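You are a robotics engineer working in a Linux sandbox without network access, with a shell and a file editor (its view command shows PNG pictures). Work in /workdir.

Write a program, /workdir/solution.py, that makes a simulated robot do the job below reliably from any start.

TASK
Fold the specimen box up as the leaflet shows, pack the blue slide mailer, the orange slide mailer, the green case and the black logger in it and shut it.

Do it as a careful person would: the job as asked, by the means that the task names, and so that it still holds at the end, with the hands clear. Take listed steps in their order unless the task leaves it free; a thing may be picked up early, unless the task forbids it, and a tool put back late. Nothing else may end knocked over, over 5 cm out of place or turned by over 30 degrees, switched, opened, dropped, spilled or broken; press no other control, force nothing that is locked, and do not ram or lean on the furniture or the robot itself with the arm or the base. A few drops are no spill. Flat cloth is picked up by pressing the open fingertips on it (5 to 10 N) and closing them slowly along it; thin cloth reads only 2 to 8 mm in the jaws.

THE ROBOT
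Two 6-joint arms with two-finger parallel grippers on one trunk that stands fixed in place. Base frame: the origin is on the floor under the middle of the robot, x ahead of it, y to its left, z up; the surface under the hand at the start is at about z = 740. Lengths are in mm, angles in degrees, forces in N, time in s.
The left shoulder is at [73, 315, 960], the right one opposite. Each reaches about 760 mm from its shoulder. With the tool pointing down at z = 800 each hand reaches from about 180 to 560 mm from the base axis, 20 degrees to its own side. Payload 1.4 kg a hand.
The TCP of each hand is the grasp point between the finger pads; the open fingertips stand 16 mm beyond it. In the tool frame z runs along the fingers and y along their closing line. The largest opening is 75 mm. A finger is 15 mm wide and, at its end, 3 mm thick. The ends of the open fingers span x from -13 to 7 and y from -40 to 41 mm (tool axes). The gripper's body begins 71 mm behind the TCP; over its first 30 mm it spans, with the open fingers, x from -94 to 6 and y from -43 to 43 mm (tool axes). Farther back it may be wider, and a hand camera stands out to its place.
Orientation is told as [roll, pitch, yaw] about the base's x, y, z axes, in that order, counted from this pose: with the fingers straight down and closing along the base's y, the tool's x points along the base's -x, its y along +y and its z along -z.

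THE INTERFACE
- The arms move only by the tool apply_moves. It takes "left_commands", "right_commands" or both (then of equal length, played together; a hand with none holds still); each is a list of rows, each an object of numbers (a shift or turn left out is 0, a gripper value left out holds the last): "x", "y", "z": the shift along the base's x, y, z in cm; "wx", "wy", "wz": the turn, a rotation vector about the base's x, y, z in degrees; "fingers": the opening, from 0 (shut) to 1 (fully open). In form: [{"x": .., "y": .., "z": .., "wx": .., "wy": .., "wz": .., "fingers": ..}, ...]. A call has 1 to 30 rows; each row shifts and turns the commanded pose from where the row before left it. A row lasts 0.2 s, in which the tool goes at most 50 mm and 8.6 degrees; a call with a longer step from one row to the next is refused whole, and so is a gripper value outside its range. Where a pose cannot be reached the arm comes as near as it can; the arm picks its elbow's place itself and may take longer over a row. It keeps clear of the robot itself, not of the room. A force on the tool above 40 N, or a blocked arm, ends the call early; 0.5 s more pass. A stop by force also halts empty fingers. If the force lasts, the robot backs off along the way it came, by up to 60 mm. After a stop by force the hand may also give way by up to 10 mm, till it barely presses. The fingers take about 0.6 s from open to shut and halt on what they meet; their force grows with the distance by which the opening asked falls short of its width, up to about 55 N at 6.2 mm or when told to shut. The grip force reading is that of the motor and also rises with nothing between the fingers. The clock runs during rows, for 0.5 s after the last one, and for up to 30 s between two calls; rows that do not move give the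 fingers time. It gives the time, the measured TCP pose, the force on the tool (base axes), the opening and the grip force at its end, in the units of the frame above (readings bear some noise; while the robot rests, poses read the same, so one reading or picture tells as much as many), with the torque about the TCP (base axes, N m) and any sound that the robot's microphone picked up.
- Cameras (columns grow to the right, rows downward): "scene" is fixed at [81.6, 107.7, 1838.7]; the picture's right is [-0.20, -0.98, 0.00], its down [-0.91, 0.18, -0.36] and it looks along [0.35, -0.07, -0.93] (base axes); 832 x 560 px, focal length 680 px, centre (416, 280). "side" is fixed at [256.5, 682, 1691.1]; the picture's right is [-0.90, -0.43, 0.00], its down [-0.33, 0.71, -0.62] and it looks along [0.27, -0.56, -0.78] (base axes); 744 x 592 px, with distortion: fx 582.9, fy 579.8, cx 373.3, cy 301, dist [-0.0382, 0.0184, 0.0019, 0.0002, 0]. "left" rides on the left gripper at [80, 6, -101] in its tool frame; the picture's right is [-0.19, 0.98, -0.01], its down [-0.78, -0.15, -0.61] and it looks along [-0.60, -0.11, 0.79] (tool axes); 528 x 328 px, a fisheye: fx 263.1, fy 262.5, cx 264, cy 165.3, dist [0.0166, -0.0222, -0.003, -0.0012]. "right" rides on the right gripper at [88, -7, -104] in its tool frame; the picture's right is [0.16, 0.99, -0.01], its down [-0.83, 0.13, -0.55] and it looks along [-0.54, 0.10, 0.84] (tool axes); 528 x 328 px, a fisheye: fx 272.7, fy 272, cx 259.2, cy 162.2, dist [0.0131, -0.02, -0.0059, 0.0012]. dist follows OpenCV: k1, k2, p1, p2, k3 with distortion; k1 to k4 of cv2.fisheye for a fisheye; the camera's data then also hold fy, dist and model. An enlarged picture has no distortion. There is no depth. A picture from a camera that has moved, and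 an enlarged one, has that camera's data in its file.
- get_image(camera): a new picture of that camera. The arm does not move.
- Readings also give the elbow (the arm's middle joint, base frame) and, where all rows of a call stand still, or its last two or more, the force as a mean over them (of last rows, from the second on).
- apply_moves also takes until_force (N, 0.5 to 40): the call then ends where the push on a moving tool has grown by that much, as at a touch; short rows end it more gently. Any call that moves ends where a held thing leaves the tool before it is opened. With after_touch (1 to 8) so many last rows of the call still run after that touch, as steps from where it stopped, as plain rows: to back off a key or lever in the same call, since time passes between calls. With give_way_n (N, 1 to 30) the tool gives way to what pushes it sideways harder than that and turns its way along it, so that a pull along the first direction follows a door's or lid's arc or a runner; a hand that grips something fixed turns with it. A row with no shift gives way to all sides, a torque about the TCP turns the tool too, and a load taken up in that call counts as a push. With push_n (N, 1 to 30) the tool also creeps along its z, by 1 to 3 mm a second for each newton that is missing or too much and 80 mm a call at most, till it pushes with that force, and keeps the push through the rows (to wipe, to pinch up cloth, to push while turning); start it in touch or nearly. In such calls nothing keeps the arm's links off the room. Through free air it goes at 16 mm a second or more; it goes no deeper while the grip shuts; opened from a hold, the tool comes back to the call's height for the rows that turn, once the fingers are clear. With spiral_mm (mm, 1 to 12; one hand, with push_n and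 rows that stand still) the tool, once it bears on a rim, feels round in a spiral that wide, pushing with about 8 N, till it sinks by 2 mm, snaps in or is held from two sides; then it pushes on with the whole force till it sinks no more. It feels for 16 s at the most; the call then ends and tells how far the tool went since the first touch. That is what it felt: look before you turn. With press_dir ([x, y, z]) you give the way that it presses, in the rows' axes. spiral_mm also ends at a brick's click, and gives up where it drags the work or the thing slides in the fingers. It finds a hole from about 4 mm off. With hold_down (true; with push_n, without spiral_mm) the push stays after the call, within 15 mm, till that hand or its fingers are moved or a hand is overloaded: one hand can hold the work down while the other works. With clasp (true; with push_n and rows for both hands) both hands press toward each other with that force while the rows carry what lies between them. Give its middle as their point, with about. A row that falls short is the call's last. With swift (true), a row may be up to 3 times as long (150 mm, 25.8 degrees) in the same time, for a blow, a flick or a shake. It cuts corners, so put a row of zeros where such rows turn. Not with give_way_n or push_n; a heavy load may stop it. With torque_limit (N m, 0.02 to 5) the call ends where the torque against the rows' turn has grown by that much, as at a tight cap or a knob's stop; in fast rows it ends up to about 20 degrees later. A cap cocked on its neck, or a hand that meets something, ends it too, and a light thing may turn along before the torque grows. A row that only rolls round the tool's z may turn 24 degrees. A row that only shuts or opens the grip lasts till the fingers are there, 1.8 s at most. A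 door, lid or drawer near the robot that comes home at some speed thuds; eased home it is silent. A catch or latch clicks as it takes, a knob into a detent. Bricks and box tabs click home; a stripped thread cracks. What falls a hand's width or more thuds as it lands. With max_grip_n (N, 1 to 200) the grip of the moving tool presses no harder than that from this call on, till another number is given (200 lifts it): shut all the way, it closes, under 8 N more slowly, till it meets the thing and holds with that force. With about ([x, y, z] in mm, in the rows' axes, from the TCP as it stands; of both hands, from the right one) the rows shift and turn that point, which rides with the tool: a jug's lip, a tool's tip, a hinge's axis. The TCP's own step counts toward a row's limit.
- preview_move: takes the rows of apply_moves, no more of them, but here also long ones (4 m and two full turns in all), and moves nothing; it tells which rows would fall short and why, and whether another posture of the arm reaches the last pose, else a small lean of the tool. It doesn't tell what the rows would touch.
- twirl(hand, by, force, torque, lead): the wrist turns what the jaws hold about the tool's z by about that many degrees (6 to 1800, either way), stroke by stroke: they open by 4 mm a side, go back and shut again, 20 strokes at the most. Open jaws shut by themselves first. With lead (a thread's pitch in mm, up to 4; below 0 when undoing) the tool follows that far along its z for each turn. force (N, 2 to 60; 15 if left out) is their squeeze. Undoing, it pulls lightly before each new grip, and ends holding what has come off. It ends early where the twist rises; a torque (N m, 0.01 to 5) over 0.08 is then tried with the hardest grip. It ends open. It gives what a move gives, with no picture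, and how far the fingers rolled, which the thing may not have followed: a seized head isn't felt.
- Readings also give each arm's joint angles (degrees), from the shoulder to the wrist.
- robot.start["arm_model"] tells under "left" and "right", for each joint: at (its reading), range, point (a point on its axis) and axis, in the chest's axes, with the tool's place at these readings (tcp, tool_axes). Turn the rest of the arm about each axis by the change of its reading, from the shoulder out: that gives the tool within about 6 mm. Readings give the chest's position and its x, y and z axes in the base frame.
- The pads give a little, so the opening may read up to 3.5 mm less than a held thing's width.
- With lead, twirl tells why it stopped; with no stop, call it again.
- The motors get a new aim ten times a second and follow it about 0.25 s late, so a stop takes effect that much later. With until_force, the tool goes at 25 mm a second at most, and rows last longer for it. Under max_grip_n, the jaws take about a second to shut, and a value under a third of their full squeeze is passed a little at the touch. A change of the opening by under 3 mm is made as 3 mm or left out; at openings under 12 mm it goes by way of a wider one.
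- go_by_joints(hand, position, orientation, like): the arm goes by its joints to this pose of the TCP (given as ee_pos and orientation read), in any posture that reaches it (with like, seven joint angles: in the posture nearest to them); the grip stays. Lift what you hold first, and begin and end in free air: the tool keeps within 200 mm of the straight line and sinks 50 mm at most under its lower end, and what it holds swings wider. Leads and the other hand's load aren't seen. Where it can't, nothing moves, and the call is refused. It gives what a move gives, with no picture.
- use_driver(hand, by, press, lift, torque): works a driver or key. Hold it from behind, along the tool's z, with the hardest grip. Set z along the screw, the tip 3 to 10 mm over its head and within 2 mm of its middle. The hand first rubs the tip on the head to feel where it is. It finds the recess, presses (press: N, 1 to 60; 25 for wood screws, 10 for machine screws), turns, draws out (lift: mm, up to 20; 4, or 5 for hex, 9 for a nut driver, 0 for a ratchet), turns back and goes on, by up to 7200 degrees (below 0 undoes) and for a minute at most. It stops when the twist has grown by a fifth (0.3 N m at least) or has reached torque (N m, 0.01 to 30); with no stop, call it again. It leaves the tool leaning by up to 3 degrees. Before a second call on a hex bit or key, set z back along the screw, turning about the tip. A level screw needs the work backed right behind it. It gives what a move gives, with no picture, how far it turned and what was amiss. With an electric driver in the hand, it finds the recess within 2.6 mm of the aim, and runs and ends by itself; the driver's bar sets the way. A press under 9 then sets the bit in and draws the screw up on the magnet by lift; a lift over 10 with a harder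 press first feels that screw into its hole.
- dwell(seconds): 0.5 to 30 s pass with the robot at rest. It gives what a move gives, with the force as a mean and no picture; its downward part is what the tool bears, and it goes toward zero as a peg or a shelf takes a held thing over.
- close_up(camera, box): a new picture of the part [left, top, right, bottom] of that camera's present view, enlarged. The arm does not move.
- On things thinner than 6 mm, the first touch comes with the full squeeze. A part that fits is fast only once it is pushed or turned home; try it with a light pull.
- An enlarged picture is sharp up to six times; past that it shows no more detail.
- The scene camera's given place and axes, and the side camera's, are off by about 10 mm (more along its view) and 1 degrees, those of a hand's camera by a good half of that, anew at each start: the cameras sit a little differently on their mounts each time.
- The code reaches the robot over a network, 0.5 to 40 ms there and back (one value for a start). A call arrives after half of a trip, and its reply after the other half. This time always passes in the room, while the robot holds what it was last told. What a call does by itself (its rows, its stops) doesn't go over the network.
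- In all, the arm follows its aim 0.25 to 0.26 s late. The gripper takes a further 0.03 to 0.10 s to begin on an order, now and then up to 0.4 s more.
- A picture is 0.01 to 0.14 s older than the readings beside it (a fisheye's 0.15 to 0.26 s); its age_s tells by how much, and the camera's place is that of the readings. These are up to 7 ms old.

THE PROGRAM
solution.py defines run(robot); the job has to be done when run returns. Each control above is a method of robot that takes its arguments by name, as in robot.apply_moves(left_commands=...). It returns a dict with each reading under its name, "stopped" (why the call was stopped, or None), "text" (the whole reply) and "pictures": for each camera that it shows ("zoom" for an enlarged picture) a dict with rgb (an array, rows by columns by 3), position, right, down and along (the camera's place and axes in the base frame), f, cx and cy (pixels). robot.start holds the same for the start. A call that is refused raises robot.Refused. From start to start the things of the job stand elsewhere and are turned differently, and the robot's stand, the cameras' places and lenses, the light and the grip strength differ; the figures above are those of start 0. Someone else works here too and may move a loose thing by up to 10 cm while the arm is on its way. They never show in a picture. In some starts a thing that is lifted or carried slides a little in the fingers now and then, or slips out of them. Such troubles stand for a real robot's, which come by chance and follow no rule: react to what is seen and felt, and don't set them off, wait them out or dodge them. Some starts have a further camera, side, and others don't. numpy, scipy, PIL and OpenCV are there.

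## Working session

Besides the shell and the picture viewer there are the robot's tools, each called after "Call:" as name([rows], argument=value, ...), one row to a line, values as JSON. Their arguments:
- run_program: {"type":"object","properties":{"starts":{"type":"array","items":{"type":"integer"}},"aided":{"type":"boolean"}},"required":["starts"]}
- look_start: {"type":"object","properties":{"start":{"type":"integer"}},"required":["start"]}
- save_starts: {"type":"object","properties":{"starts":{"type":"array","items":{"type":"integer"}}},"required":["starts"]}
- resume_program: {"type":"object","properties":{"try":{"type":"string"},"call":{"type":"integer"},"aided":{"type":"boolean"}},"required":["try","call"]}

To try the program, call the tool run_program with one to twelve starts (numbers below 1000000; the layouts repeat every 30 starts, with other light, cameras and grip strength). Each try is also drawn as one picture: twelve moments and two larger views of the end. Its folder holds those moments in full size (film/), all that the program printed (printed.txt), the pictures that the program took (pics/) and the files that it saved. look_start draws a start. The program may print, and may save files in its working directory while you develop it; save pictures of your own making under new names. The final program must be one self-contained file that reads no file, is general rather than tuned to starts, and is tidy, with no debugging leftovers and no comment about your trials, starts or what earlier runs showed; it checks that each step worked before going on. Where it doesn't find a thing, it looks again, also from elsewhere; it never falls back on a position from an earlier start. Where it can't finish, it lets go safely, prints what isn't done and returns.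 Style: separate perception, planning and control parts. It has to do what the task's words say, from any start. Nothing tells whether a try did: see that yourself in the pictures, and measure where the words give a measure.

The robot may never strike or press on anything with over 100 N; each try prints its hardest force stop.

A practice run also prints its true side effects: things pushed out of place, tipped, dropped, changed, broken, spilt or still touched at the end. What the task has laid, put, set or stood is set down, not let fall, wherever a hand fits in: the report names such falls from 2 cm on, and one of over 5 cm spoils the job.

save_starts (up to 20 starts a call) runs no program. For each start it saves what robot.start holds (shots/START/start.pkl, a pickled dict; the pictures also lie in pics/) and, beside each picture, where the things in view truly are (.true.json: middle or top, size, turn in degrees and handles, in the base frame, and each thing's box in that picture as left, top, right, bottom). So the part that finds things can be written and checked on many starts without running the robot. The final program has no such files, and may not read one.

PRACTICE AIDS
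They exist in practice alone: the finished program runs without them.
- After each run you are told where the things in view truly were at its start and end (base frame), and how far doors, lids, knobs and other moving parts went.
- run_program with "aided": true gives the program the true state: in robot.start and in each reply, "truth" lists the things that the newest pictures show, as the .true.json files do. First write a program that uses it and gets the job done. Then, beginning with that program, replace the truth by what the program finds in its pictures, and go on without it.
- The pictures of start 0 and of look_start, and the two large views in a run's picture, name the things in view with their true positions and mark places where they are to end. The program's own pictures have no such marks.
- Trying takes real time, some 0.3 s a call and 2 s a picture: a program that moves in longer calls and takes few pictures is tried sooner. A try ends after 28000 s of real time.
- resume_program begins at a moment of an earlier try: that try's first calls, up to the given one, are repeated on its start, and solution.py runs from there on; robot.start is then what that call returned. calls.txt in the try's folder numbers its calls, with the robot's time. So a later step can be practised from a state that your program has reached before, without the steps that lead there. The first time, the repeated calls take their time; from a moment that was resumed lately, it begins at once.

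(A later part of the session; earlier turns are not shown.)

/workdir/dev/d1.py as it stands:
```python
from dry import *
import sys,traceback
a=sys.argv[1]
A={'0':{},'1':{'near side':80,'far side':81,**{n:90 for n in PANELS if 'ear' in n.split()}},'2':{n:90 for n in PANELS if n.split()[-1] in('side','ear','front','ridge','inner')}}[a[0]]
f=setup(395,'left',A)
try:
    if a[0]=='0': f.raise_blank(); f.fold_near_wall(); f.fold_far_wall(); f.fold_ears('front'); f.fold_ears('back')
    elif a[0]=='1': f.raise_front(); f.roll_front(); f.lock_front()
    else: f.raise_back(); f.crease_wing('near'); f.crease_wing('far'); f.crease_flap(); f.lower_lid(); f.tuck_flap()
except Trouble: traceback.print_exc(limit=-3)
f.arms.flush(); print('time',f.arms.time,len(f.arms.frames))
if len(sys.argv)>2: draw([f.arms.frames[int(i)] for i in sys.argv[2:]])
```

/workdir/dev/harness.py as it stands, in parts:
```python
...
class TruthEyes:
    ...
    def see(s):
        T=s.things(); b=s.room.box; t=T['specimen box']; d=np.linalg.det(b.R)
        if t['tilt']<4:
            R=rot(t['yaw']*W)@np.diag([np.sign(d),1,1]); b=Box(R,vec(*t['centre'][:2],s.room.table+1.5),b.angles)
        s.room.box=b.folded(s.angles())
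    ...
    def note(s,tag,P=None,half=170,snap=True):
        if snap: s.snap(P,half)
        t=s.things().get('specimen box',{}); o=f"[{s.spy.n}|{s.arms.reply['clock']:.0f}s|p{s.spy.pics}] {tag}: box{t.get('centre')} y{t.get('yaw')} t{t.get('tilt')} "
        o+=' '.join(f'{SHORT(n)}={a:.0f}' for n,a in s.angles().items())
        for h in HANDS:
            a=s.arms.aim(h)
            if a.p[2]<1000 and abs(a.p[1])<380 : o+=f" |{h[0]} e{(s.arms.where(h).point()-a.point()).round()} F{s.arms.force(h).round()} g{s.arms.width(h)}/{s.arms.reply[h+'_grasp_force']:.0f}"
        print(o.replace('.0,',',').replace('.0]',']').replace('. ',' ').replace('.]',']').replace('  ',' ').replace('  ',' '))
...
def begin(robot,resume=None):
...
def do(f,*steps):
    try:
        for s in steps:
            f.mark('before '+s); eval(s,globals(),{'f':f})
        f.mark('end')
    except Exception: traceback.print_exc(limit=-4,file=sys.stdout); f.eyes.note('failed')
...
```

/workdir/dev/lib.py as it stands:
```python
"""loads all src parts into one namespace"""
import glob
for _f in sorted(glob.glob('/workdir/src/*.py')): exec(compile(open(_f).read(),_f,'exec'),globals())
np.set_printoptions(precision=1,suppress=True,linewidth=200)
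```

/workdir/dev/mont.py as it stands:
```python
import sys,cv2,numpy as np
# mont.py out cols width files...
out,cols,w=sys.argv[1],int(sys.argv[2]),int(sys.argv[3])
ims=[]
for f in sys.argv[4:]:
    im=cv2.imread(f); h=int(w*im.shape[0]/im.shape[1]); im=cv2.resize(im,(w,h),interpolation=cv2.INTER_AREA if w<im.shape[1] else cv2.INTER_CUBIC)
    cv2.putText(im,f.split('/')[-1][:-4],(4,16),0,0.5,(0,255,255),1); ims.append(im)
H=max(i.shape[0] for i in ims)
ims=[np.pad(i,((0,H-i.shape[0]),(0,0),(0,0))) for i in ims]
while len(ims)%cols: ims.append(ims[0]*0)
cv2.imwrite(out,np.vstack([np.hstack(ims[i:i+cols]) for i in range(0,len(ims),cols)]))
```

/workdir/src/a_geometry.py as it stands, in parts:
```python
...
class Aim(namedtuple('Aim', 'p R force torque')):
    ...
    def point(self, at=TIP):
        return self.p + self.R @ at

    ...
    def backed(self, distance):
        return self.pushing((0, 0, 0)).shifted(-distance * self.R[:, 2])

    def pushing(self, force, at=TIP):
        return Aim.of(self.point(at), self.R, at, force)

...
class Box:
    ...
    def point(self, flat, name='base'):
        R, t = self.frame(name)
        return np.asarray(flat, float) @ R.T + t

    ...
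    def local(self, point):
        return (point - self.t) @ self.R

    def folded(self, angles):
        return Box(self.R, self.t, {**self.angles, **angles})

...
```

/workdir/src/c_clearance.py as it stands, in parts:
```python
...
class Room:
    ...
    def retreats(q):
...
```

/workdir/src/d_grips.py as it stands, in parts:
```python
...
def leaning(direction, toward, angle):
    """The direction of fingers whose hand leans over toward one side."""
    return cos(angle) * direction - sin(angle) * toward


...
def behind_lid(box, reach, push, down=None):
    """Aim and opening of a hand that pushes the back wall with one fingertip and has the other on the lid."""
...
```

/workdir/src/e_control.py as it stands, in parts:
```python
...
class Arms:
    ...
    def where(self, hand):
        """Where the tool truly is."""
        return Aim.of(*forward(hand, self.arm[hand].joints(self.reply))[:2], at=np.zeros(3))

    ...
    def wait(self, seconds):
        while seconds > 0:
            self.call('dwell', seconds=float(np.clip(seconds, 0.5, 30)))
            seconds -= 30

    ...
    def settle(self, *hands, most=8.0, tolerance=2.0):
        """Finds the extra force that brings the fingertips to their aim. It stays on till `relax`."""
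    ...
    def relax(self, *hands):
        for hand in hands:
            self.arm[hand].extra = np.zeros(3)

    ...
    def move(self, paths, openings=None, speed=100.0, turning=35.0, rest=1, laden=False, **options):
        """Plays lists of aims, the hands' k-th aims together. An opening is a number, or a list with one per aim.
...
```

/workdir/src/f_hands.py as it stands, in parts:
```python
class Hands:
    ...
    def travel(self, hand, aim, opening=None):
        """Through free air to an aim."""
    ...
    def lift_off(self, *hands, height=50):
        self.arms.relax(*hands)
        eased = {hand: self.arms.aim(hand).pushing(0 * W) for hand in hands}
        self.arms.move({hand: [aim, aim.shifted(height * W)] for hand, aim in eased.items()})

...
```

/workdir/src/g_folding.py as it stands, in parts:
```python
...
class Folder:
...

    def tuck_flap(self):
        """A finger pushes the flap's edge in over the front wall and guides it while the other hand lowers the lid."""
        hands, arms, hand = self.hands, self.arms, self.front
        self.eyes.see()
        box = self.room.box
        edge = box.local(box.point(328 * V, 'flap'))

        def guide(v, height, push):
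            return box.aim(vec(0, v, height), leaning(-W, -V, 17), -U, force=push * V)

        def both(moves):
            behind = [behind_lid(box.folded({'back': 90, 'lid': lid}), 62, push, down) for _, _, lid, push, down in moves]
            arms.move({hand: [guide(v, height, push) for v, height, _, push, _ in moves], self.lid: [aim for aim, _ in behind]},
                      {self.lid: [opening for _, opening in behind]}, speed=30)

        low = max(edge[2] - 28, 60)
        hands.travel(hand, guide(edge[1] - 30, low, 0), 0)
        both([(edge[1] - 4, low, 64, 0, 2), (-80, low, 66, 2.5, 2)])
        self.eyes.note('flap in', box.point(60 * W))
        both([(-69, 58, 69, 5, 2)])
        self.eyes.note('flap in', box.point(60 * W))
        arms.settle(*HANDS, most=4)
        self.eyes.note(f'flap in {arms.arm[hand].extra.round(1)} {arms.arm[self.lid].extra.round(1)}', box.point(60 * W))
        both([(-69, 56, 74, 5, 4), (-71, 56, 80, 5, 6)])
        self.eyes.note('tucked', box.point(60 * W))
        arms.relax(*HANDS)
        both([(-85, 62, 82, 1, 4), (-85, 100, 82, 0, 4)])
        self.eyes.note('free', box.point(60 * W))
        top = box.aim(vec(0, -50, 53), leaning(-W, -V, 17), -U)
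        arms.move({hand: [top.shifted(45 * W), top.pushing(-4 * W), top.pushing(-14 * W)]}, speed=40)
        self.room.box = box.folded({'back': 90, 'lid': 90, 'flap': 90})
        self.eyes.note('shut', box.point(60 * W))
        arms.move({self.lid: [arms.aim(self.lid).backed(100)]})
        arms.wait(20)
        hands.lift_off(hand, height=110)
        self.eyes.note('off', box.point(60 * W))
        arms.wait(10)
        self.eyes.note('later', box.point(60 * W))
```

```bash
cd /workdir; dev/o 042; dev/m 042 4 480
```

```text
== before f.crease_flap(): call 190
[196|600s|p1] lid: box[414, -5, 741] y-17.0 t0 ridge=86 inner=94 lid=18 flap=13 fw=90 nw=92 back=73 |l e[1 -3 21] F[-3 1 6] g2.0/55 |r e[-1 -3 0] F[2 -2 0] g8.6/50
[200|610s|p2] flap: box[415, -4, 741] y-17.0 t0 ridge=86 inner=94 lid=10 flap=96 fw=90 nw=92 back=43 |l e[1 -6 4] F[-1 1 2] g2.0/55 |r e[0 -3 0] F[1 0 0] g8.6/50
[208|624s|p3] flap done: box[395, 1, 741] y0.0 t0 ridge=86 inner=94 back=39 |r e[-1 1 0] F[0 1 -1] g34.8/0
== before setattr(f.eyes,'shots',('right',)): call 208
== before f.lower_lid(): call 208
[214|635s|p4] lowering: box[394, 4, 745] y0.0 t3 ridge=86 inner=94 back=91 lid=9 fbe=93 nbe=93 nw=92 |l e[-5 -1 2] F[0 9 1] g21.8/0 |r e[-4 5 -2] F[-1 -6 1] g0.0/42
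[216|637s|p5] lowering: box[394, 1, 745] y0.0 t2 ridge=86 inner=94 back=91 lid=45 flap=47 fbe=94 nbe=94 |l e[-3 -2 0] F[0 4 -1] g53.2/0 |r e[-3 2 -2] F[0 -3 1] g0.0/42
[218|639s|p6] lowering: box[394, 0, 741] y0.0 t0 ridge=85 inner=94 back=91 lid=58 flap=47 fbe=94 nbe=95 |l e[-4 -4 0] F[-1 2 1] g68.8/0 |r e[-3 2 -2] F[-1 -2 0] g0.0/42
[220|641s|p7] lowering: box[394, 1, 741] y0.0 t0 ridge=85 inner=94 back=91 lid=58 flap=47 fbe=94 nbe=95 |l e[-3 -3 1] F[0 1 3] g68.8/0 |r e[-3 1 -4] F[1 1 0] g0.0/42
== before f.tuck_flap(): call 221
[224|646s|p8] flap in: box[395, -4, 741] y0.0 t0 ridge=85 inner=94 back=91 lid=55 flap=73 fbe=94 nbe=94 |l e[-1 -4 6] F[-2 2 2] g68.8/0 |r e[-2 -2 -2] F[0 -3 0] g0.0/42
[226|648s|p9] flap in: box[396, -7, 741] y0.0 t0 ridge=85 inner=94 back=90 lid=58 flap=120 fbe=94 nbe=94 |l e[0 -11 8] F[0 2 1] g68.8/0 |r e[-1 13 7] F[0 -5 2] g0.0/42
[231|652s|p10] flap in [0.4 -3.6 1.7] [0 4 0.5]: box[397, -5, 741] y0.0 t0 ridge=85 inner=94 back=89 lid=63 flap=107 fbe=94 nbe=94 |l e[2 -7 4] F[0 1 2] g68.8/0 |r e[0 3 -1] F[0 -1 0] g0.0/42
[233|653s|p11] tucked: box[397, -6, 741] y0.0 t0 ridge=85 inner=94 back=91 lid=65 flap=106 fbe=94 nbe=94 |l e[2 -6 9] F[-1 3 7] g66.0/1 |r e[2 -1 0] F[-1 -2 -3] g0.0/43
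[235|656s|p12] free: box[395, -10, 741] y0.0 t0 ridge=85 inner=94 back=91 lid=64 flap=52 fbe=94 nbe=94 nw=92 |l e[1 -9 12] F[-1 4 11] g66.0/0 |r e[-1 -22 -13] F[-1 -5 -3] g0.0/42
[237|660s|p13] shut: box[395, -2, 741] y-1.0 t0 ridge=85 inner=94 back=86 lid=78 flap=101 |l e[0 0 4] F[0 1 2] g65.8/0 |r e[-5 -21 -14] F[-2 -4 10] g0.0/42
[241|685s|p14] off: box[393, 22, 741] y0.0 t0 ridge=85 inner=94 back=67 lid=54 flap=63 fw=89 nw=91 |l e[0 1 1] F[0 -1 0] g65.8/0 |r e[2 1 -1] F[1 1 0] g0.0/42
[243|695s|p15] later: box[393, 22, 741] y0.0 t0 ridge=85 inner=94 back=67 lid=54 flap=63 fw=89 nw=91 |l e[0 1 1] F[0 0 0] g65.8/0 |r e[2 1 -1] F[0 0 1] g0.0/42
== end: call 243
```

View /workdir/pics/m.png

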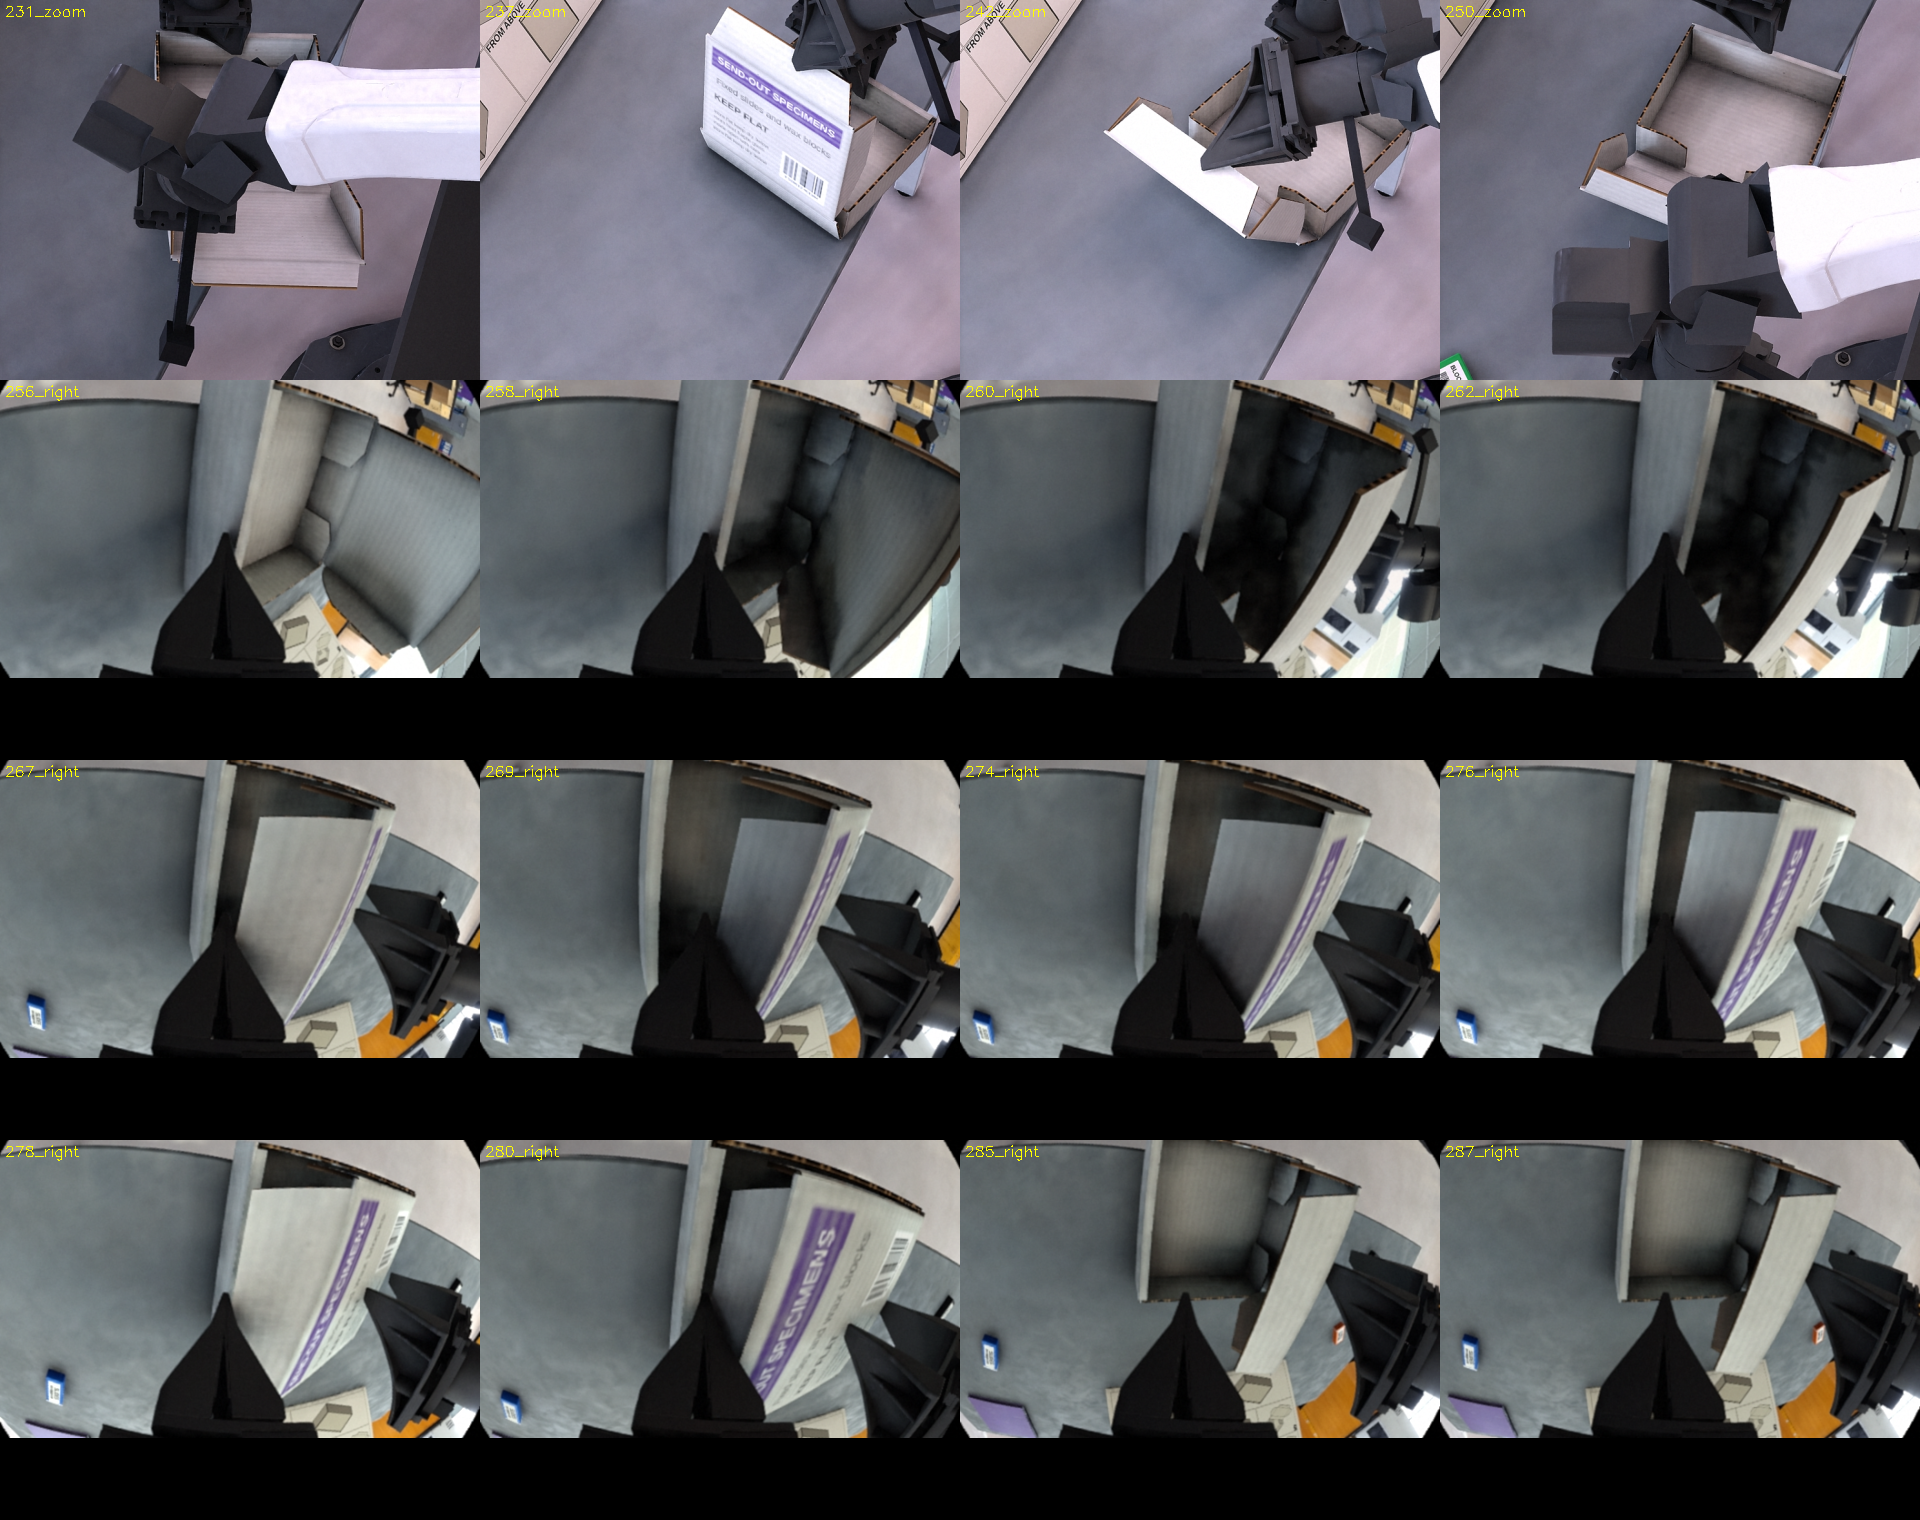

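```bash
cd /workdir
python3 - <<'E'
p='src/g_folding.py'; s=open(p).read()
i=s.index("    def tuck_flap(self):")
s=s[:i]+'''    def tuck_flap(self):
        """A finger pushes the flap's edge in over the front wall and guides it while the other hand lowers the lid."""
        hands, arms, hand = self.hands, self.arms, self.front
        self.eyes.see()
        box = self.room.box
        edge = box.local(box.point(328 * V, 'flap'))

        def guide(v, height, push=0.0, lift=0.0):
            return box.aim(vec(0, v, height), leaning(-W, -V, 14), -U, force=vec(0, push, lift))

        def both(*moves):
            behind = [behind_lid(box.folded({'back': 90, 'lid': lid}), 68, aim.force @ box.way(V), down) for aim, lid, down in moves]
            arms.move({hand: [aim for aim, _, _ in moves], self.lid: [aim for aim, _ in behind]},
                      {self.lid: [opening for _, opening in behind]}, speed=30)

        low = edge[2] - 18
        hands.travel(hand, guide(edge[1] - 30, low), 0)
        both((guide(edge[1] - 2, low), 62, 1), (guide(-80, (low + 58) / 2 - 5, 3), 65, 2), (guide(-68, 59, 3), 70, 3))
        self.eyes.note('flap in', box.point(60 * W))
        for down in (6, 9, 12, 15, 18):
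            both((guide(-68, 59, 3, 0.25 * down - 1), 80, down))
            arms.settle(hand, most=4, tolerance=4)
            self.eyes.note(f'tucking {arms.arm[hand].extra.round(1)}', box.point(60 * W))
            if arms.where(self.lid).point()[2] < arms.aim(self.lid).point()[2] + 3:
                break
        arms.relax(hand)
        both((guide(-100, 62), 84, 6))
        self.eyes.note('free', box.point(60 * W))
        top = guide(-50, 53)
        arms.move({hand: [guide(-100, 105), guide(-50, 105), top.pushing(-4 * W), top.pushing(-12 * W)]}, speed=50)
        self.room.box = box.folded({'back': 90, 'lid': 90, 'flap': 90})
        self.eyes.note('shut', box.point(60 * W))
        arms.move({self.lid: [arms.aim(self.lid).backed(130)]})
        self.eyes.note('held', box.point(60 * W))
        arms.wait(20)
        hands.lift_off(hand, height=110)
        self.eyes.note('off', box.point(60 * W))
        arms.wait(10)
        self.eyes.note('later', box.point(60 * W))
'''
open(p,'w').write(s)
E
cat > solution.py <<'E'
import sys; sys.path.insert(0,'/workdir/dev')
from harness import *
def run(robot):
    f=begin(robot,'042'); f.eyes.shots=('right',)
    do(f,"f.tuck_flap()")
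E
cd dev; python3 d1.py 2 | tail -8
```

```text
35 carry:53<fold:67<crease_flap:254 | l flap -2 fing
36 carry:53<fold:67<crease_flap:258 | l flap -2 fing
37 carry:53<fold:67<crease_flap:259 | l flap -2 fing
38 carry:53<fold:67<crease_flap:261 | l flap -2 fing
55 both:302<tuck_flap:307 | r flap -4 fing
56 both:302<tuck_flap:310 | r flap -4 fing
57 both:302<tuck_flap:316 | r flap -4 fing
time 257.1999999999983 61
```

Call:
resume_program(try="042_start0", call=221, aided=true)

```text
start 0: the program ran to its end; ended at 702 s after 31 calls; force stops 0; side effects: none; picture: runs/043_start0/film.png
truly, at the start (base frame, mm): specimen box middle [473.0, -13.0, 741.0], turned -7.0 degrees; blue slide mailer middle [622.0, -324.0, 748.0], turned -24.0 degrees; specimen box inside top [473.0, -11.0, 743.0], turned -7.0 degrees; orange slide mailer middle [668.0, 454.0, 748.0], turned -146.0 degrees; green case middle [535.0, 404.0, 749.0], turned 144.0 degrees; black logger middle [449.0, 414.0, 748.0], turned -19.0 degrees; specimen box inner wall middle [453.0, -176.0, 741.0], turned to -0.0 degrees (shut 90.0, open 0.0); specimen box wall top middle [456.0, -148.0, 741.0], turned to -0.0 degrees (shut 90.0, open 0.0); specimen box left front ear middle [344.0, -105.0, 741.0], turned to -0.0 degrees (shut 90.0, open 0.0); specimen box front wall middle [460.0, -119.0, 741.0], turned to -0.0 degrees (shut 90.0, open 0.0); specimen box right front ear middle [576.0, -133.0, 741.0], turned to -0.0 degrees (shut 90.0, open 0.0)
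truly, at the end (base frame, mm): specimen box middle [385.0, -2.0, 741.0], turned 2.0 degrees; blue slide mailer middle [622.0, -324.0, 748.0], turned -24.0 degrees; specimen box inside top [385.0, 0.0, 743.0], turned 2.0 degrees; orange slide mailer middle [668.0, 454.0, 748.0], turned -146.0 degrees; green case middle [535.0, 404.0, 749.0], turned 144.0 degrees; black logger middle [449.0, 414.0, 748.0], turned -19.0 degrees; specimen box wall top middle [388.0, -80.0, 793.0], turned to 85.4 degrees (shut 90.0, open 0.0); specimen box lid middle [385.0, 5.0, 789.0], turned to 94.8 degrees (shut 90.0, open 0.0); specimen box inner wall middle [388.0, -77.0, 768.0], turned to 93.8 degrees (shut 90.0, open 0.0); specimen box front wall middle [388.0, -84.0, 767.0], turned to 89.5 degrees (shut 90.0, open 0.0); specimen box lid flap middle [388.0, -72.0, 765.0], turned to 85.0 degrees (shut 90.0, open 0.0); specimen box back wall middle [382.0, 81.0, 767.0], turned to 87.7 degrees (shut 90.0, open 0.0); specimen box left back ear middle [320.0, 74.0, 767.0], turned to 89.6 degrees (shut 90.0, open 0.0); specimen box right lid wing middle [472.0, 6.0, 769.0], turned to 89.8 degrees (shut 90.0, open 0.0); specimen box right side middle [477.0, 1.0, 767.0], turned to 89.7 degrees (shut 90.0, open 0.0); specimen box left lid wing middle [299.0, 0.0, 769.0], turned to 91.4 degrees (shut 90.0, open 0.0)
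truly, parts that move: specimen box inner wall turns from 90 (shut) to 0 (open) degrees: -0 at the start, -0 to 94.2 on the way, 93.8 at the end; specimen box wall top turns from 90 (shut) to 0 (open) degrees: -0 at the start, -0 to 86.5 on the way, 85.4 at the end; specimen box left front ear turns from 90 (shut) to 0 (open) degrees: -0 at the start, -0 to 90.1 on the way, 89.6 at the end; specimen box front wall turns from 90 (shut) to 0 (open) degrees: -0 at the start, -0 to 90.5 on the way, 89.5 at the end; specimen box right front ear turns from 90 (shut) to 0 (open) degrees: -0 at the start, -0 to -0 on the way, -0 at the end; specimen box lid flap turns from 90 (shut) to 0 (open) degrees: -1.4 at the start, -1.4 to 112.7 on the way, 85 at the end; specimen box right lid wing turns from 90 (shut) to 0 (open) degrees: 90.1 at the start, 89.8 to 90.1 on the way, 89.8 at the end; specimen box left side turns from 90 (shut) to 0 (open) degrees: 89.1 at the start, 89.1 to 89.7 on the way, 89.7 at the end
```

```bash
cd /workdir; dev/o 043; dev/m 043 4 480
```

```text
== before f.tuck_flap(): call 221
[224|648s|p1] flap in: box[395, -7, 741] y1.0 t0 ridge=85 inner=94 back=91 lid=60 flap=113 fbe=94 nbe=94 nw=92 |l e[-1 -6 5] F[-1 4 3] g72.8/0 |r e[-2 3 0] F[0 -3 0] g0.0/42
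[227|650s|p2] tucking [0 0.1 1 ]: box[396, -9, 741] y1.0 t0 ridge=85 inner=94 back=91 lid=62 flap=110 fbe=94 nbe=94 nw=92 |l e[0 -4 12] F[-1 6 9] g72.8/0 |r e[-1 -3 -3] F[2 -3 -3] g0.0/42
[230|652s|p3] tucking [0 0.4 1.9]: box[396, -9, 741] y1.0 t0 ridge=85 inner=94 back=91 lid=62 flap=109 fbe=94 nbe=94 nw=92 |l e[0 -4 11] F[-1 6 11] g72.8/0 |r e[-1 -3 -3] F[-1 -4 -4] g0.0/42
[236|656s|p4] tucking [0.1 2.6 3 ]: box[396, -9, 741] y1.0 t0 ridge=85 inner=94 back=91 lid=64 flap=109 fbe=94 nbe=94 nw=92 |l e[0 -5 8] F[0 8 14] g72.8/0 |r e[-1 -4 -2] F[0 -8 -4] g0.0/42
[239|658s|p5] tucking [0.1 2.7 2.9]: box[396, -9, 741] y1.0 t0 ridge=85 inner=94 back=91 lid=65 flap=109 fbe=94 nbe=94 nw=92 |l e[-1 -4 8] F[0 7 15] g72.8/0 |r e[-1 -3 -2] F[0 -8 -4] g0.0/42
[241|659s|p6] tucking [0.1 2.7 2.9]: box[395, -8, 741] y1.0 t0 ridge=85 inner=94 back=86 lid=78 flap=107 nw=92 |l e[-2 -2 -1] F[2 8 16] g72.8/0 |r e[-2 -2 0] F[0 -9 -5] g0.0/42
[243|661s|p7] free: box[385, -2, 741] y2.0 t0 ridge=85 inner=94 back=88 lid=93 flap=87 nw=91 |l e[-11 3 -11] F[0 1 1] g72.8/0 |r e[1 0 -1] F[0 0 0] g0.0/42
[245|666s|p8] shut: box[385, -2, 741] y2.0 t0 ridge=85 inner=94 back=88 lid=94 flap=85 nw=91 |l e[-11 4 -11] F[-1 0 0] g72.8/0 |r e[-4 -6 -10] F[-1 1 9] g0.0/42
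[247|668s|p9] held: box[385, -2, 741] y2.0 t0 ridge=85 inner=94 lid=95 flap=85 fw=90 nw=91 back=88 |l e[0 0 -1] F[0 1 0] g72.8/0 |r e[-4 -6 -10] F[0 -1 8] g0.0/42
[250|691s|p10] off: box[385, -2, 741] y2.0 t0 ridge=85 inner=94 back=88 lid=95 flap=85 fw=90 nw=91 |l e[0 0 -1] F[1 -1 0] g72.8/0 |r e[-1 0 -1] F[1 0 0] g0.0/42
[252|702s|p11] later: box[385, -2, 741] y2.0 t0 ridge=85 inner=94 back=88 lid=95 flap=85 fw=90 nw=91 |l e[0 0 -1] F[0 1 -1] g72.8/0 |r e[-1 0 -1] F[0 -1 -1] g0.0/42
== end: call 252
```

View /workdir/pics/m.png

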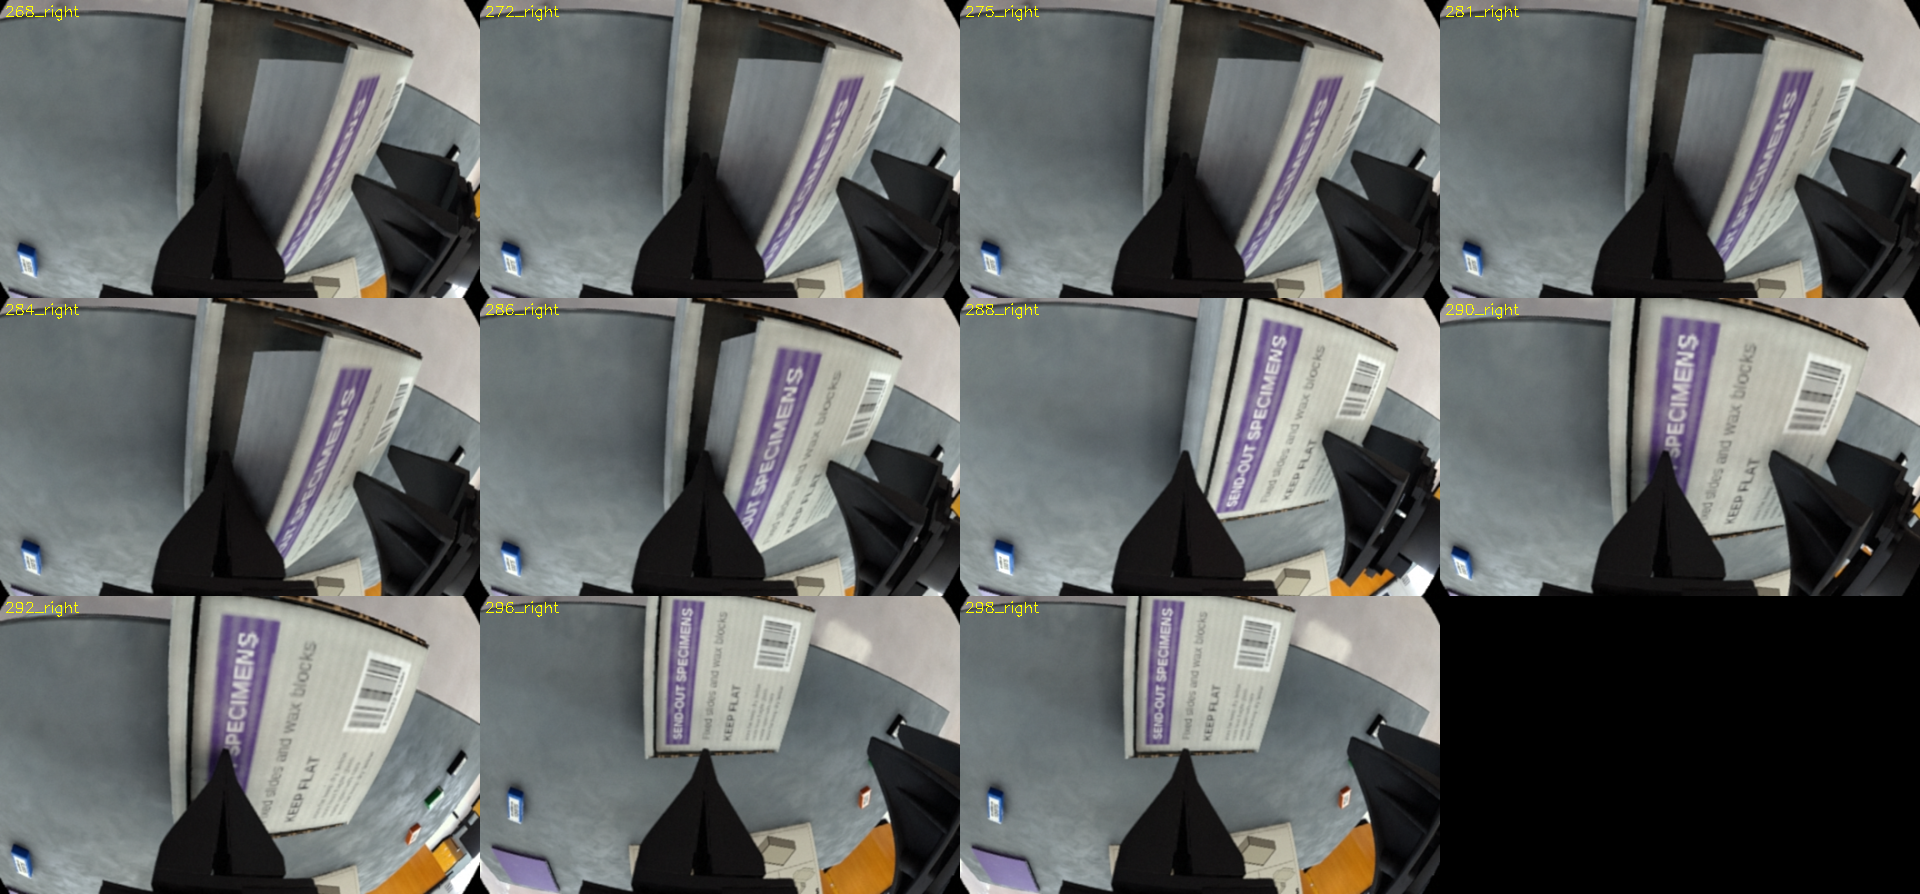

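```bash
cd /workdir
cat dev/fit0.py dev/cal0.py dev/util.py dev/top.py; cat runs/005_start0/solution.py; cat dev/lib.py; ls runs/005_start0/pics | head -50
```

```text
import sys; sys.path.insert(0,'/workdir/dev')
from util import *
from kin import *
from scipy.ndimage import map_coordinates
from scipy.optimize import least_squares
HALF=np.array([(0,-188.6),(32.7,-188.6),(35,-191.6),(65.7,-191.6),(68,-188.6),(85.5,-188.6),(88.4,-133.4),(92.8,-133.4),(92.8,-87.5),(91.4,-81.5),(91.4,-78.1),(94.9,-78.1),(94.9,-137.2),(130.1,-137.2),(140.2,-117.5),(140.2,-78.1),(142.3,-78.1),(142.3,78.1),(140.2,78.1),(140.2,117.5),(130.1,137.2),(94.9,137.2),(94.9,78.1),(91.4,78.1),(91.4,133.4),(87.2,133.4),(87.2,139),(96.2,141.6),(103.2,146.3),(112,155.4),(121.3,169.7),(129.4,186.2),(129.4,262),(87.2,279.2),(87.2,286),(81,286),(70.2,328),(0,328)],float)
SLOT=np.array([(31.8,-77.2),(31.8,-72.5),(69,-72.5),(69,-77.2)],float)
def edges(half=HALF,slot=SLOT):
    E=[(half[i],half[i+1]) for i in range(len(half)-1)]+[(slot[i],slot[(i+1)%4]) for i in range(4)]
    m=np.array([-1,1.]); return E+[(b*m,a*m) for a,b in E]
def samples(step=4,half=HALF,slot=SLOT):
    P=[];N=[];I=[]
    for k,(a,b) in enumerate(edges(half,slot)):
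        L=np.linalg.norm(b-a)
        if L<6: continue
        t=(b-a)/L; n=np.array([t[1],-t[0]])
        for s in np.linspace(2,L-2,max(2,int(L/step))):
            P.append([*(a+t*s),1.5]); N.append([*n,0]); I.append(k)
    return np.array(P),np.array(N),np.array(I)
def find_edges(cam,gray,Pw,Nw,rng,Tw=None):
    """search along image normal for the bright->dark step; rng in px"""
    px=project(cam,Pw); pn=project(cam,Pw+Nw*0.5)-px
    if Tw is not None:
        t=project(cam,Pw+Tw*0.5)-px; t/=np.linalg.norm(t,axis=1,keepdims=True); n=np.stack([t[:,1],-t[:,0]],1); n*=np.sign((n*pn).sum(1))[:,None]
    else: n=pn/np.linalg.norm(pn,axis=1,keepdims=True)
    s=np.arange(-rng-2,rng+2.01,0.5); Q=px[:,None]+n[:,None]*s[None,:,None]
    H,W=gray.shape
    ok=((Pw-cam['position'])@cam['along']>10)&(px[:,0]>4)&(px[:,0]<W-5)&(px[:,1]>4)&(px[:,1]<H-5)
    v=map_coordinates(gray,[Q[...,1]-0.5*OFF,Q[...,0]-0.5*OFF],order=1,mode='nearest')
    g=v[:,:-2]-v[:,2:]; sc=s[1:-1]
    w=g*np.exp(-0.5*(sc/(rng*0.8))**2)
    k=np.clip(np.argmax(w,1),1,len(sc)-2); i=np.arange(len(k))
    a,b,c=g[i,k-1],g[i,k],g[i,k+1]; d=np.clip(0.5*(a-c)/np.minimum(a-2*b+c,-1e-6),-1,1)
    off=sc[k]+0.5*d
    ok&=b>8
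    return px+n*off[:,None],n,ok,off
OFF=1
def fit(cam,R,t,rngs=(25,15,10,6,4,3),model=None):
    P,N,I=model or samples(); gray=cv2.GaussianBlur(cam['rgb'].astype(np.float32).mean(2),(0,0),0.8)
    T=np.cross(N,[0,0,1.])
    for rng in rngs:
        q,n,ok,off=find_edges(cam,gray,P@R.T+t,N@R.T,rng,T@R.T)
        def res(x): return ((project(cam,P[ok]@(rot(x[:3])@R).T+t+x[3:])-q[ok])*n[ok]).sum(1)
        o=least_squares(res,np.zeros(6),loss='cauchy',f_scale=max(0.4,rng/8)); R=rot(o.x[:3])@R; t=t+o.x[3:]
    r=np.full(len(P),np.nan); r[ok]=o.fun
    return R,t,r,q,n
def draw(cam,R,t):
    im=cam['rgb'][...,::-1].copy(); P,N,I=samples(2); W=P@R.T+t; W=W[(W-cam['position'])@cam['along']>10]
    for p in project(cam,W): cv2.circle(im,(int(p[0]*8-4),int(p[1]*8-4)),6,(0,0,255),-1,cv2.LINE_AA,3)
    return im
if __name__=='__main__':
    np.set_printoptions(precision=1,suppress=True,linewidth=200)
    log=pickle.load(open('runs/005_start0/log.pkl','rb'))
    Rb=rot([0,0,-6.85]); tb=np.array([473,-13,741.2]); k=0
    for e in log:
        cam=e['pic']
        if e['cam'] in('scene','side') and e['n']>2: continue
        R,t,r,q,n=fit(cam,Rb,tb,rngs=(40,25,25,15,10,6,4,3) if e['zoom'] else (20,15,10,10,6,4,3,2))
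        s=f"{e['n']} {e['cam']} {e['zoom']} inl {np.sum(np.abs(r)<1)} med {np.nanmedian(np.abs(r)):.2f}"
        if e['cam'] in('left','right'):
            h=e['cam']; p=np.array(e['r'][h+'_ee_pos']); dR=Rb@R.T; ptrue=dR@(p-t)+tb
            print(s,'tcp err',ptrue-p,'rot',rotvec(dR),'q',np.array(e['r'][h+'_joint angles'])[[0,1,3,4,5,6]])
        else: print(s,t-tb,rotvec(R@Rb.T))
        cv2.imwrite(f'pics/f{k:02d}.png',draw(cam,R,t)); k+=1
from fit0 import *
np.set_printoptions(precision=2,suppress=True,linewidth=200)
log=pickle.load(open('/workdir/runs/005_start0/log.pkl','rb'))
Rb=rot([0,0,-6.85]); tb=np.array([473,-13,741.2])
for h in ('right','left'):
    D=[]
    for e in log:
        if e['cam']!=h or e['zoom']: continue
        cam=e['pic']; R,t,r,_,_=fit(cam,Rb,tb,rngs=(20,15,10,10,6,4,3,2))
        p=np.array(e['r'][h+'_ee_pos']); Rr=from_rpy(e['r'][h+'_orientation']); dR=Rb@R.T
        D.append((ik(h,p,Rr)[0],dR@(p-t)+tb,dR@Rr))
        C=np.stack([cam['right'],cam['down'],cam['along']],1)
    print('mount',Rr.T@(cam['position']-p),(Rr.T@C).T.ravel())
    def torque(q):
        p,R,(S,E,F,W)=fk(h,q); r=unit([*(S-np.array([60,300*SIDE[h],960]))[:2],0])
        G=W+R[:,2]*70; ms=[((S+E)/2,1.4),((E+F)/2,1.0),((F+W)/2,.5),(G,.9)]
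        tq=lambda O,k: sum(m*9.81*((c-O)@r)/1000 for c,m in ms[k:])
        lat=np.array([-r[1],r[0],0]); 
        return np.array([0,tq(S,0),tq(E,1),tq(F,2),SIDE[h]*0.9*9.81*0.07*(-np.cross(R[:,2],[0,0,-1])@np.cross(unit(W-F),lat))*-1,0])
    for grav in (0,1):
        def res(x,full=True):
            o=[]
            for q,pt,Rt in D:
                p,R,_=fk(h,q+x[:6]+grav*torque(q)*np.r_[0,x[12:15],0,0]); p=p+R@x[6:9]; R=R@rot(x[9:12])
                o+=[*(p-pt),*(rotvec(R@Rt.T)*3)]
            return np.r_[o,x[:6]*.1,x[6:9]*.05,x[9:12]*.5,x[12:]*.3]
        o=least_squares(res,np.zeros(15)); print(h,o.x); print(o.fun[:6*len(D)].reshape(-1,6).std(0), np.abs(o.fun[:6*len(D)].reshape(-1,6)).max(0))
import json, numpy as np, cv2, pickle
def loadpic(path):
    d=json.load(open(path.replace('.png','.json')))
    d={k:(np.array(v) if isinstance(v,list) else v) for k,v in d.items()}
    d['rgb']=cv2.imread(path)[:,:,::-1].copy()
    return d
def project(cam,P):
    P=np.asarray(P,float); d=P-cam['position']
    x=d@cam['right']; y=d@cam['down']; z=d@cam['along']
    f=cam['f']; fy=cam.get('fy',f); m=cam.get('model')
    if m=='fisheye':
        r=np.hypot(x,y); th=np.arctan2(r,z); k=cam['dist']; t2=th*th
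        td=th*(1+t2*(k[0]+t2*(k[1]+t2*(k[2]+t2*k[3])))); s=td/np.maximum(r,1e-9)
        a,b=x*s,y*s
    else:
        a,b=x/z,y/z
        if m=='radial':
            k1,k2,p1,p2,k3=cam['dist']; r2=a*a+b*b; q=1+r2*(k1+r2*(k2+r2*k3))
            a,b=a*q+2*p1*a*b+p2*(r2+2*a*a), b*q+p1*(r2+2*b*b)+2*p2*a*b
    return np.stack([f*a+cam['cx'],fy*b+cam['cy']],-1)
import sys; sys.path.insert(0,'dev')
from util import *
S=0.33
ims=[]
for s in map(int,sys.argv[1:]):
    cam=loadpic(f'shots/{s}/pics/000_scene.png'); t=json.load(open(f'shots/{s}/pics/000_scene.true.json'))
    b=[x for x in t['things'] if x['name']=='specimen box'][0]
    Y,X=np.meshgrid(np.arange(700,-600,-1/S),np.arange(1000,50,-1/S))
    px=project(cam,np.stack([X,Y,0*X+b['centre'][2]],-1)).astype(np.float32)
    im=cv2.remap(cam['rgb'],px[...,0],px[...,1],cv2.INTER_AREA)[...,::-1].copy()
    for x in range(200,1000,200): cv2.line(im,(0,int((1000-x)*S)),(12,int((1000-x)*S)),(0,255,255),1); cv2.putText(im,str(x),(14,int((1000-x)*S)+4),0,.35,(0,255,255))
    for y in (-300,0,300):
        for x in range(200,1000,200): cv2.circle(im,(int((700-y)*S),int((1000-x)*S)),2,(0,255,0),-1)
    cv2.putText(im,f"{s}: {b['centre'][0]},{b['centre'][1]} yaw {b['yaw']}",(50,14),0,.5,(0,255,255),1)
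    ims.append(im)
while len(ims)%4: ims.append(0*im)
cv2.imwrite('pics/m.png',np.vstack([np.hstack(ims[i:i+4]) for i in range(0,len(ims),4)]))
import sys; sys.path.insert(0,'/workdir/dev')
from rig import *
def run(robot):
    g=Rig(robot)
    g.zoom('scene',[480,60,740],210)
    g.zoom('side',[480,60,740],230)
    for h,sg in (('right',-1),('left',1)):
        home=g.cmd[h]
        for tip,tilt,hd,roll in (([450,100*sg,830],0,-20*sg,0),([450,100*sg,780],20,-30*sg,0),([470,0,780],30,-35*sg,0),([470,0,780],30,-35*sg,80),([470,0,780],30,-35*sg,-80),([470,100*sg,790],45,-80*sg,0),([350,0,780],0,-45*sg,0),([560,0,780],40,-30*sg,0)):
            P=tilted(h,tip,tilt,hd,roll); print(margin(h,*P))
            g.play(**{h:[P]},hold=2,fl=1,fr=1); g.say('go',[h])
            g.look(h)
            if roll==0 and tilt in (20,45): g.look(h,[100,30,428,230])
            g.zoom('scene',tip,150)
        g.play(**{h:[home]})
    g.save()
"""loads all src parts into one namespace"""
import glob
for _f in sorted(glob.glob('/workdir/src/*.py')): exec(compile(open(_f).read(),_f,'exec'),globals())
np.set_printoptions(precision=1,suppress=True,linewidth=200)ls: cannot access 'runs/005_start0/pics': No such file or directory
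```

```bash
cd /workdir; python3 dev/mont.py pics/m.png 5 400 $(for i in $(seq 0 29); do echo shots/$i/pics/*scene.png; done); ls shots/0 shots/0/pics; cat shots/0/pics/*scene.true.json | head -c 1500; python3 -c "
import pickle
s=pickle.load(open('shots/0/start.pkl','rb')); print(s.keys()); print({k:(v if k!='rgb' else v.shape) for k,v in s['pictures']['left'].items()}); print({k:(v if k!='rgb' else v.shape) for k,v in s['pictures']['scene'].items()})"
```

```text
shots/0:
pics
start.pkl

shots/0/pics:
000_left.json
000_left.png
000_left.true.json
000_right.json
000_right.png
000_right.true.json
000_scene.json
000_scene.png
000_scene.true.json
000_side.json
000_side.png
000_side.true.json
{"time_s": 0.0, "things": [{"name": "specimen box", "centre": [473.0, -13.0, 741.0], "size": [183.0, 163.0, 3.0], "yaw": -7.0, "tilt": 0, "foot_top_z": [740.0, 743.0], "box": [390, 243, 494, 351]}, {"name": "blue slide mailer", "centre": [622.0, -324.0, 748.0], "size": [79.0, 28.0, 17.0], "yaw": -24.0, "tilt": 0, "foot_top_z": [740.0, 757.0], "box": [578, 165, 600, 208]}, {"name": "specimen box inside", "top": [473.0, -11.0, 743.0], "size": [156.0, 126.0], "yaw": -7.0}, {"name": "orange slide mailer", "centre": [668.0, 454.0, 748.0], "size": [79.0, 28.0, 17.0], "yaw": -146.0, "tilt": 0, "foot_top_z": [740.0, 757.0], "box": [141, 224, 182, 265]}, {"name": "green case", "centre": [535.0, 404.0, 749.0], "size": [46.0, 34.0, 18.0], "yaw": 144.0, "tilt": 0, "foot_top_z": [740.0, 758.0], "box": [180, 292, 212, 324]}, {"name": "black logger", "centre": [449.0, 414.0, 748.0], "size": [54.0, 31.0, 17.0], "yaw": -19.0, "tilt": 0, "foot_top_z": [740.0, 757.0], "box": [181, 339, 209, 374]}, {"name": "specimen box inner wall", "centre": [453.0, -176.0, 741.0], "handles": [[451.0, -193.0, 741.0]],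 "moves": "turns", "axis": [-0.99, 0.12, 0.0], "pivot": [456.0, -151.0, 741.0], "now": -0.0, "shut_open": [90.0, 0.0], "box": [514, 242, 556, 338]}, {"name": "specimen box wall top", "centre": [456.0, -148.0, 741.0], "moves": "turns", "axis": [-0.99, 0.12, 0.0], "pivot": [457.0, -144.0, 741.0], "now": -0.0, "shut_open": [90.0, 0.0], "box": [510, 242, 529, 338]}, {"name": "specimen box left front edict_keys(['stopped', 'text', 'clock', 'left_ee_pos', 'left_orientation', 'left_contact_force', 'left_ft_torque', 'left_grip_width', 'left_grasp_force', 'left_joint angles', 'left_elbow', 'right_ee_pos', 'right_orientation', 'right_contact_force', 'right_ft_torque', 'right_grip_width', 'right_grasp_force', 'right_joint angles', 'right_elbow', 'chest position', 'chest axes', 'pictures', 'arm_model'])
{'position': array([ 175.4,  600.8, 1051.7]), 'right': array([0.1831, 0.9829, 0.0208]), 'down': array([ 0.778 , -0.1578,  0.6081]), 'along': array([ 0.601 , -0.0951, -0.7936]), 'f': 263.1, 'cx': 264.0, 'cy': 165.3, 'fy': 262.5, 'dist': array([ 0.0166, -0.0222, -0.003 , -0.0012]), 'model': 'fisheye', 'age_s': 0.211, 'rgb': (328, 528, 3)}
{'position': array([  81.6,  107.7, 1838.7]), 'right': array([-0.1976, -0.9803,  0.    ]), 'down': array([-0.9141,  0.1842, -0.3613]), 'along': array([ 0.3542, -0.0714, -0.9324]), 'f': 680.1, 'cx': 416.0, 'cy': 280.0, 'age_s': 0.077, 'rgb': (560, 832, 3)}
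```

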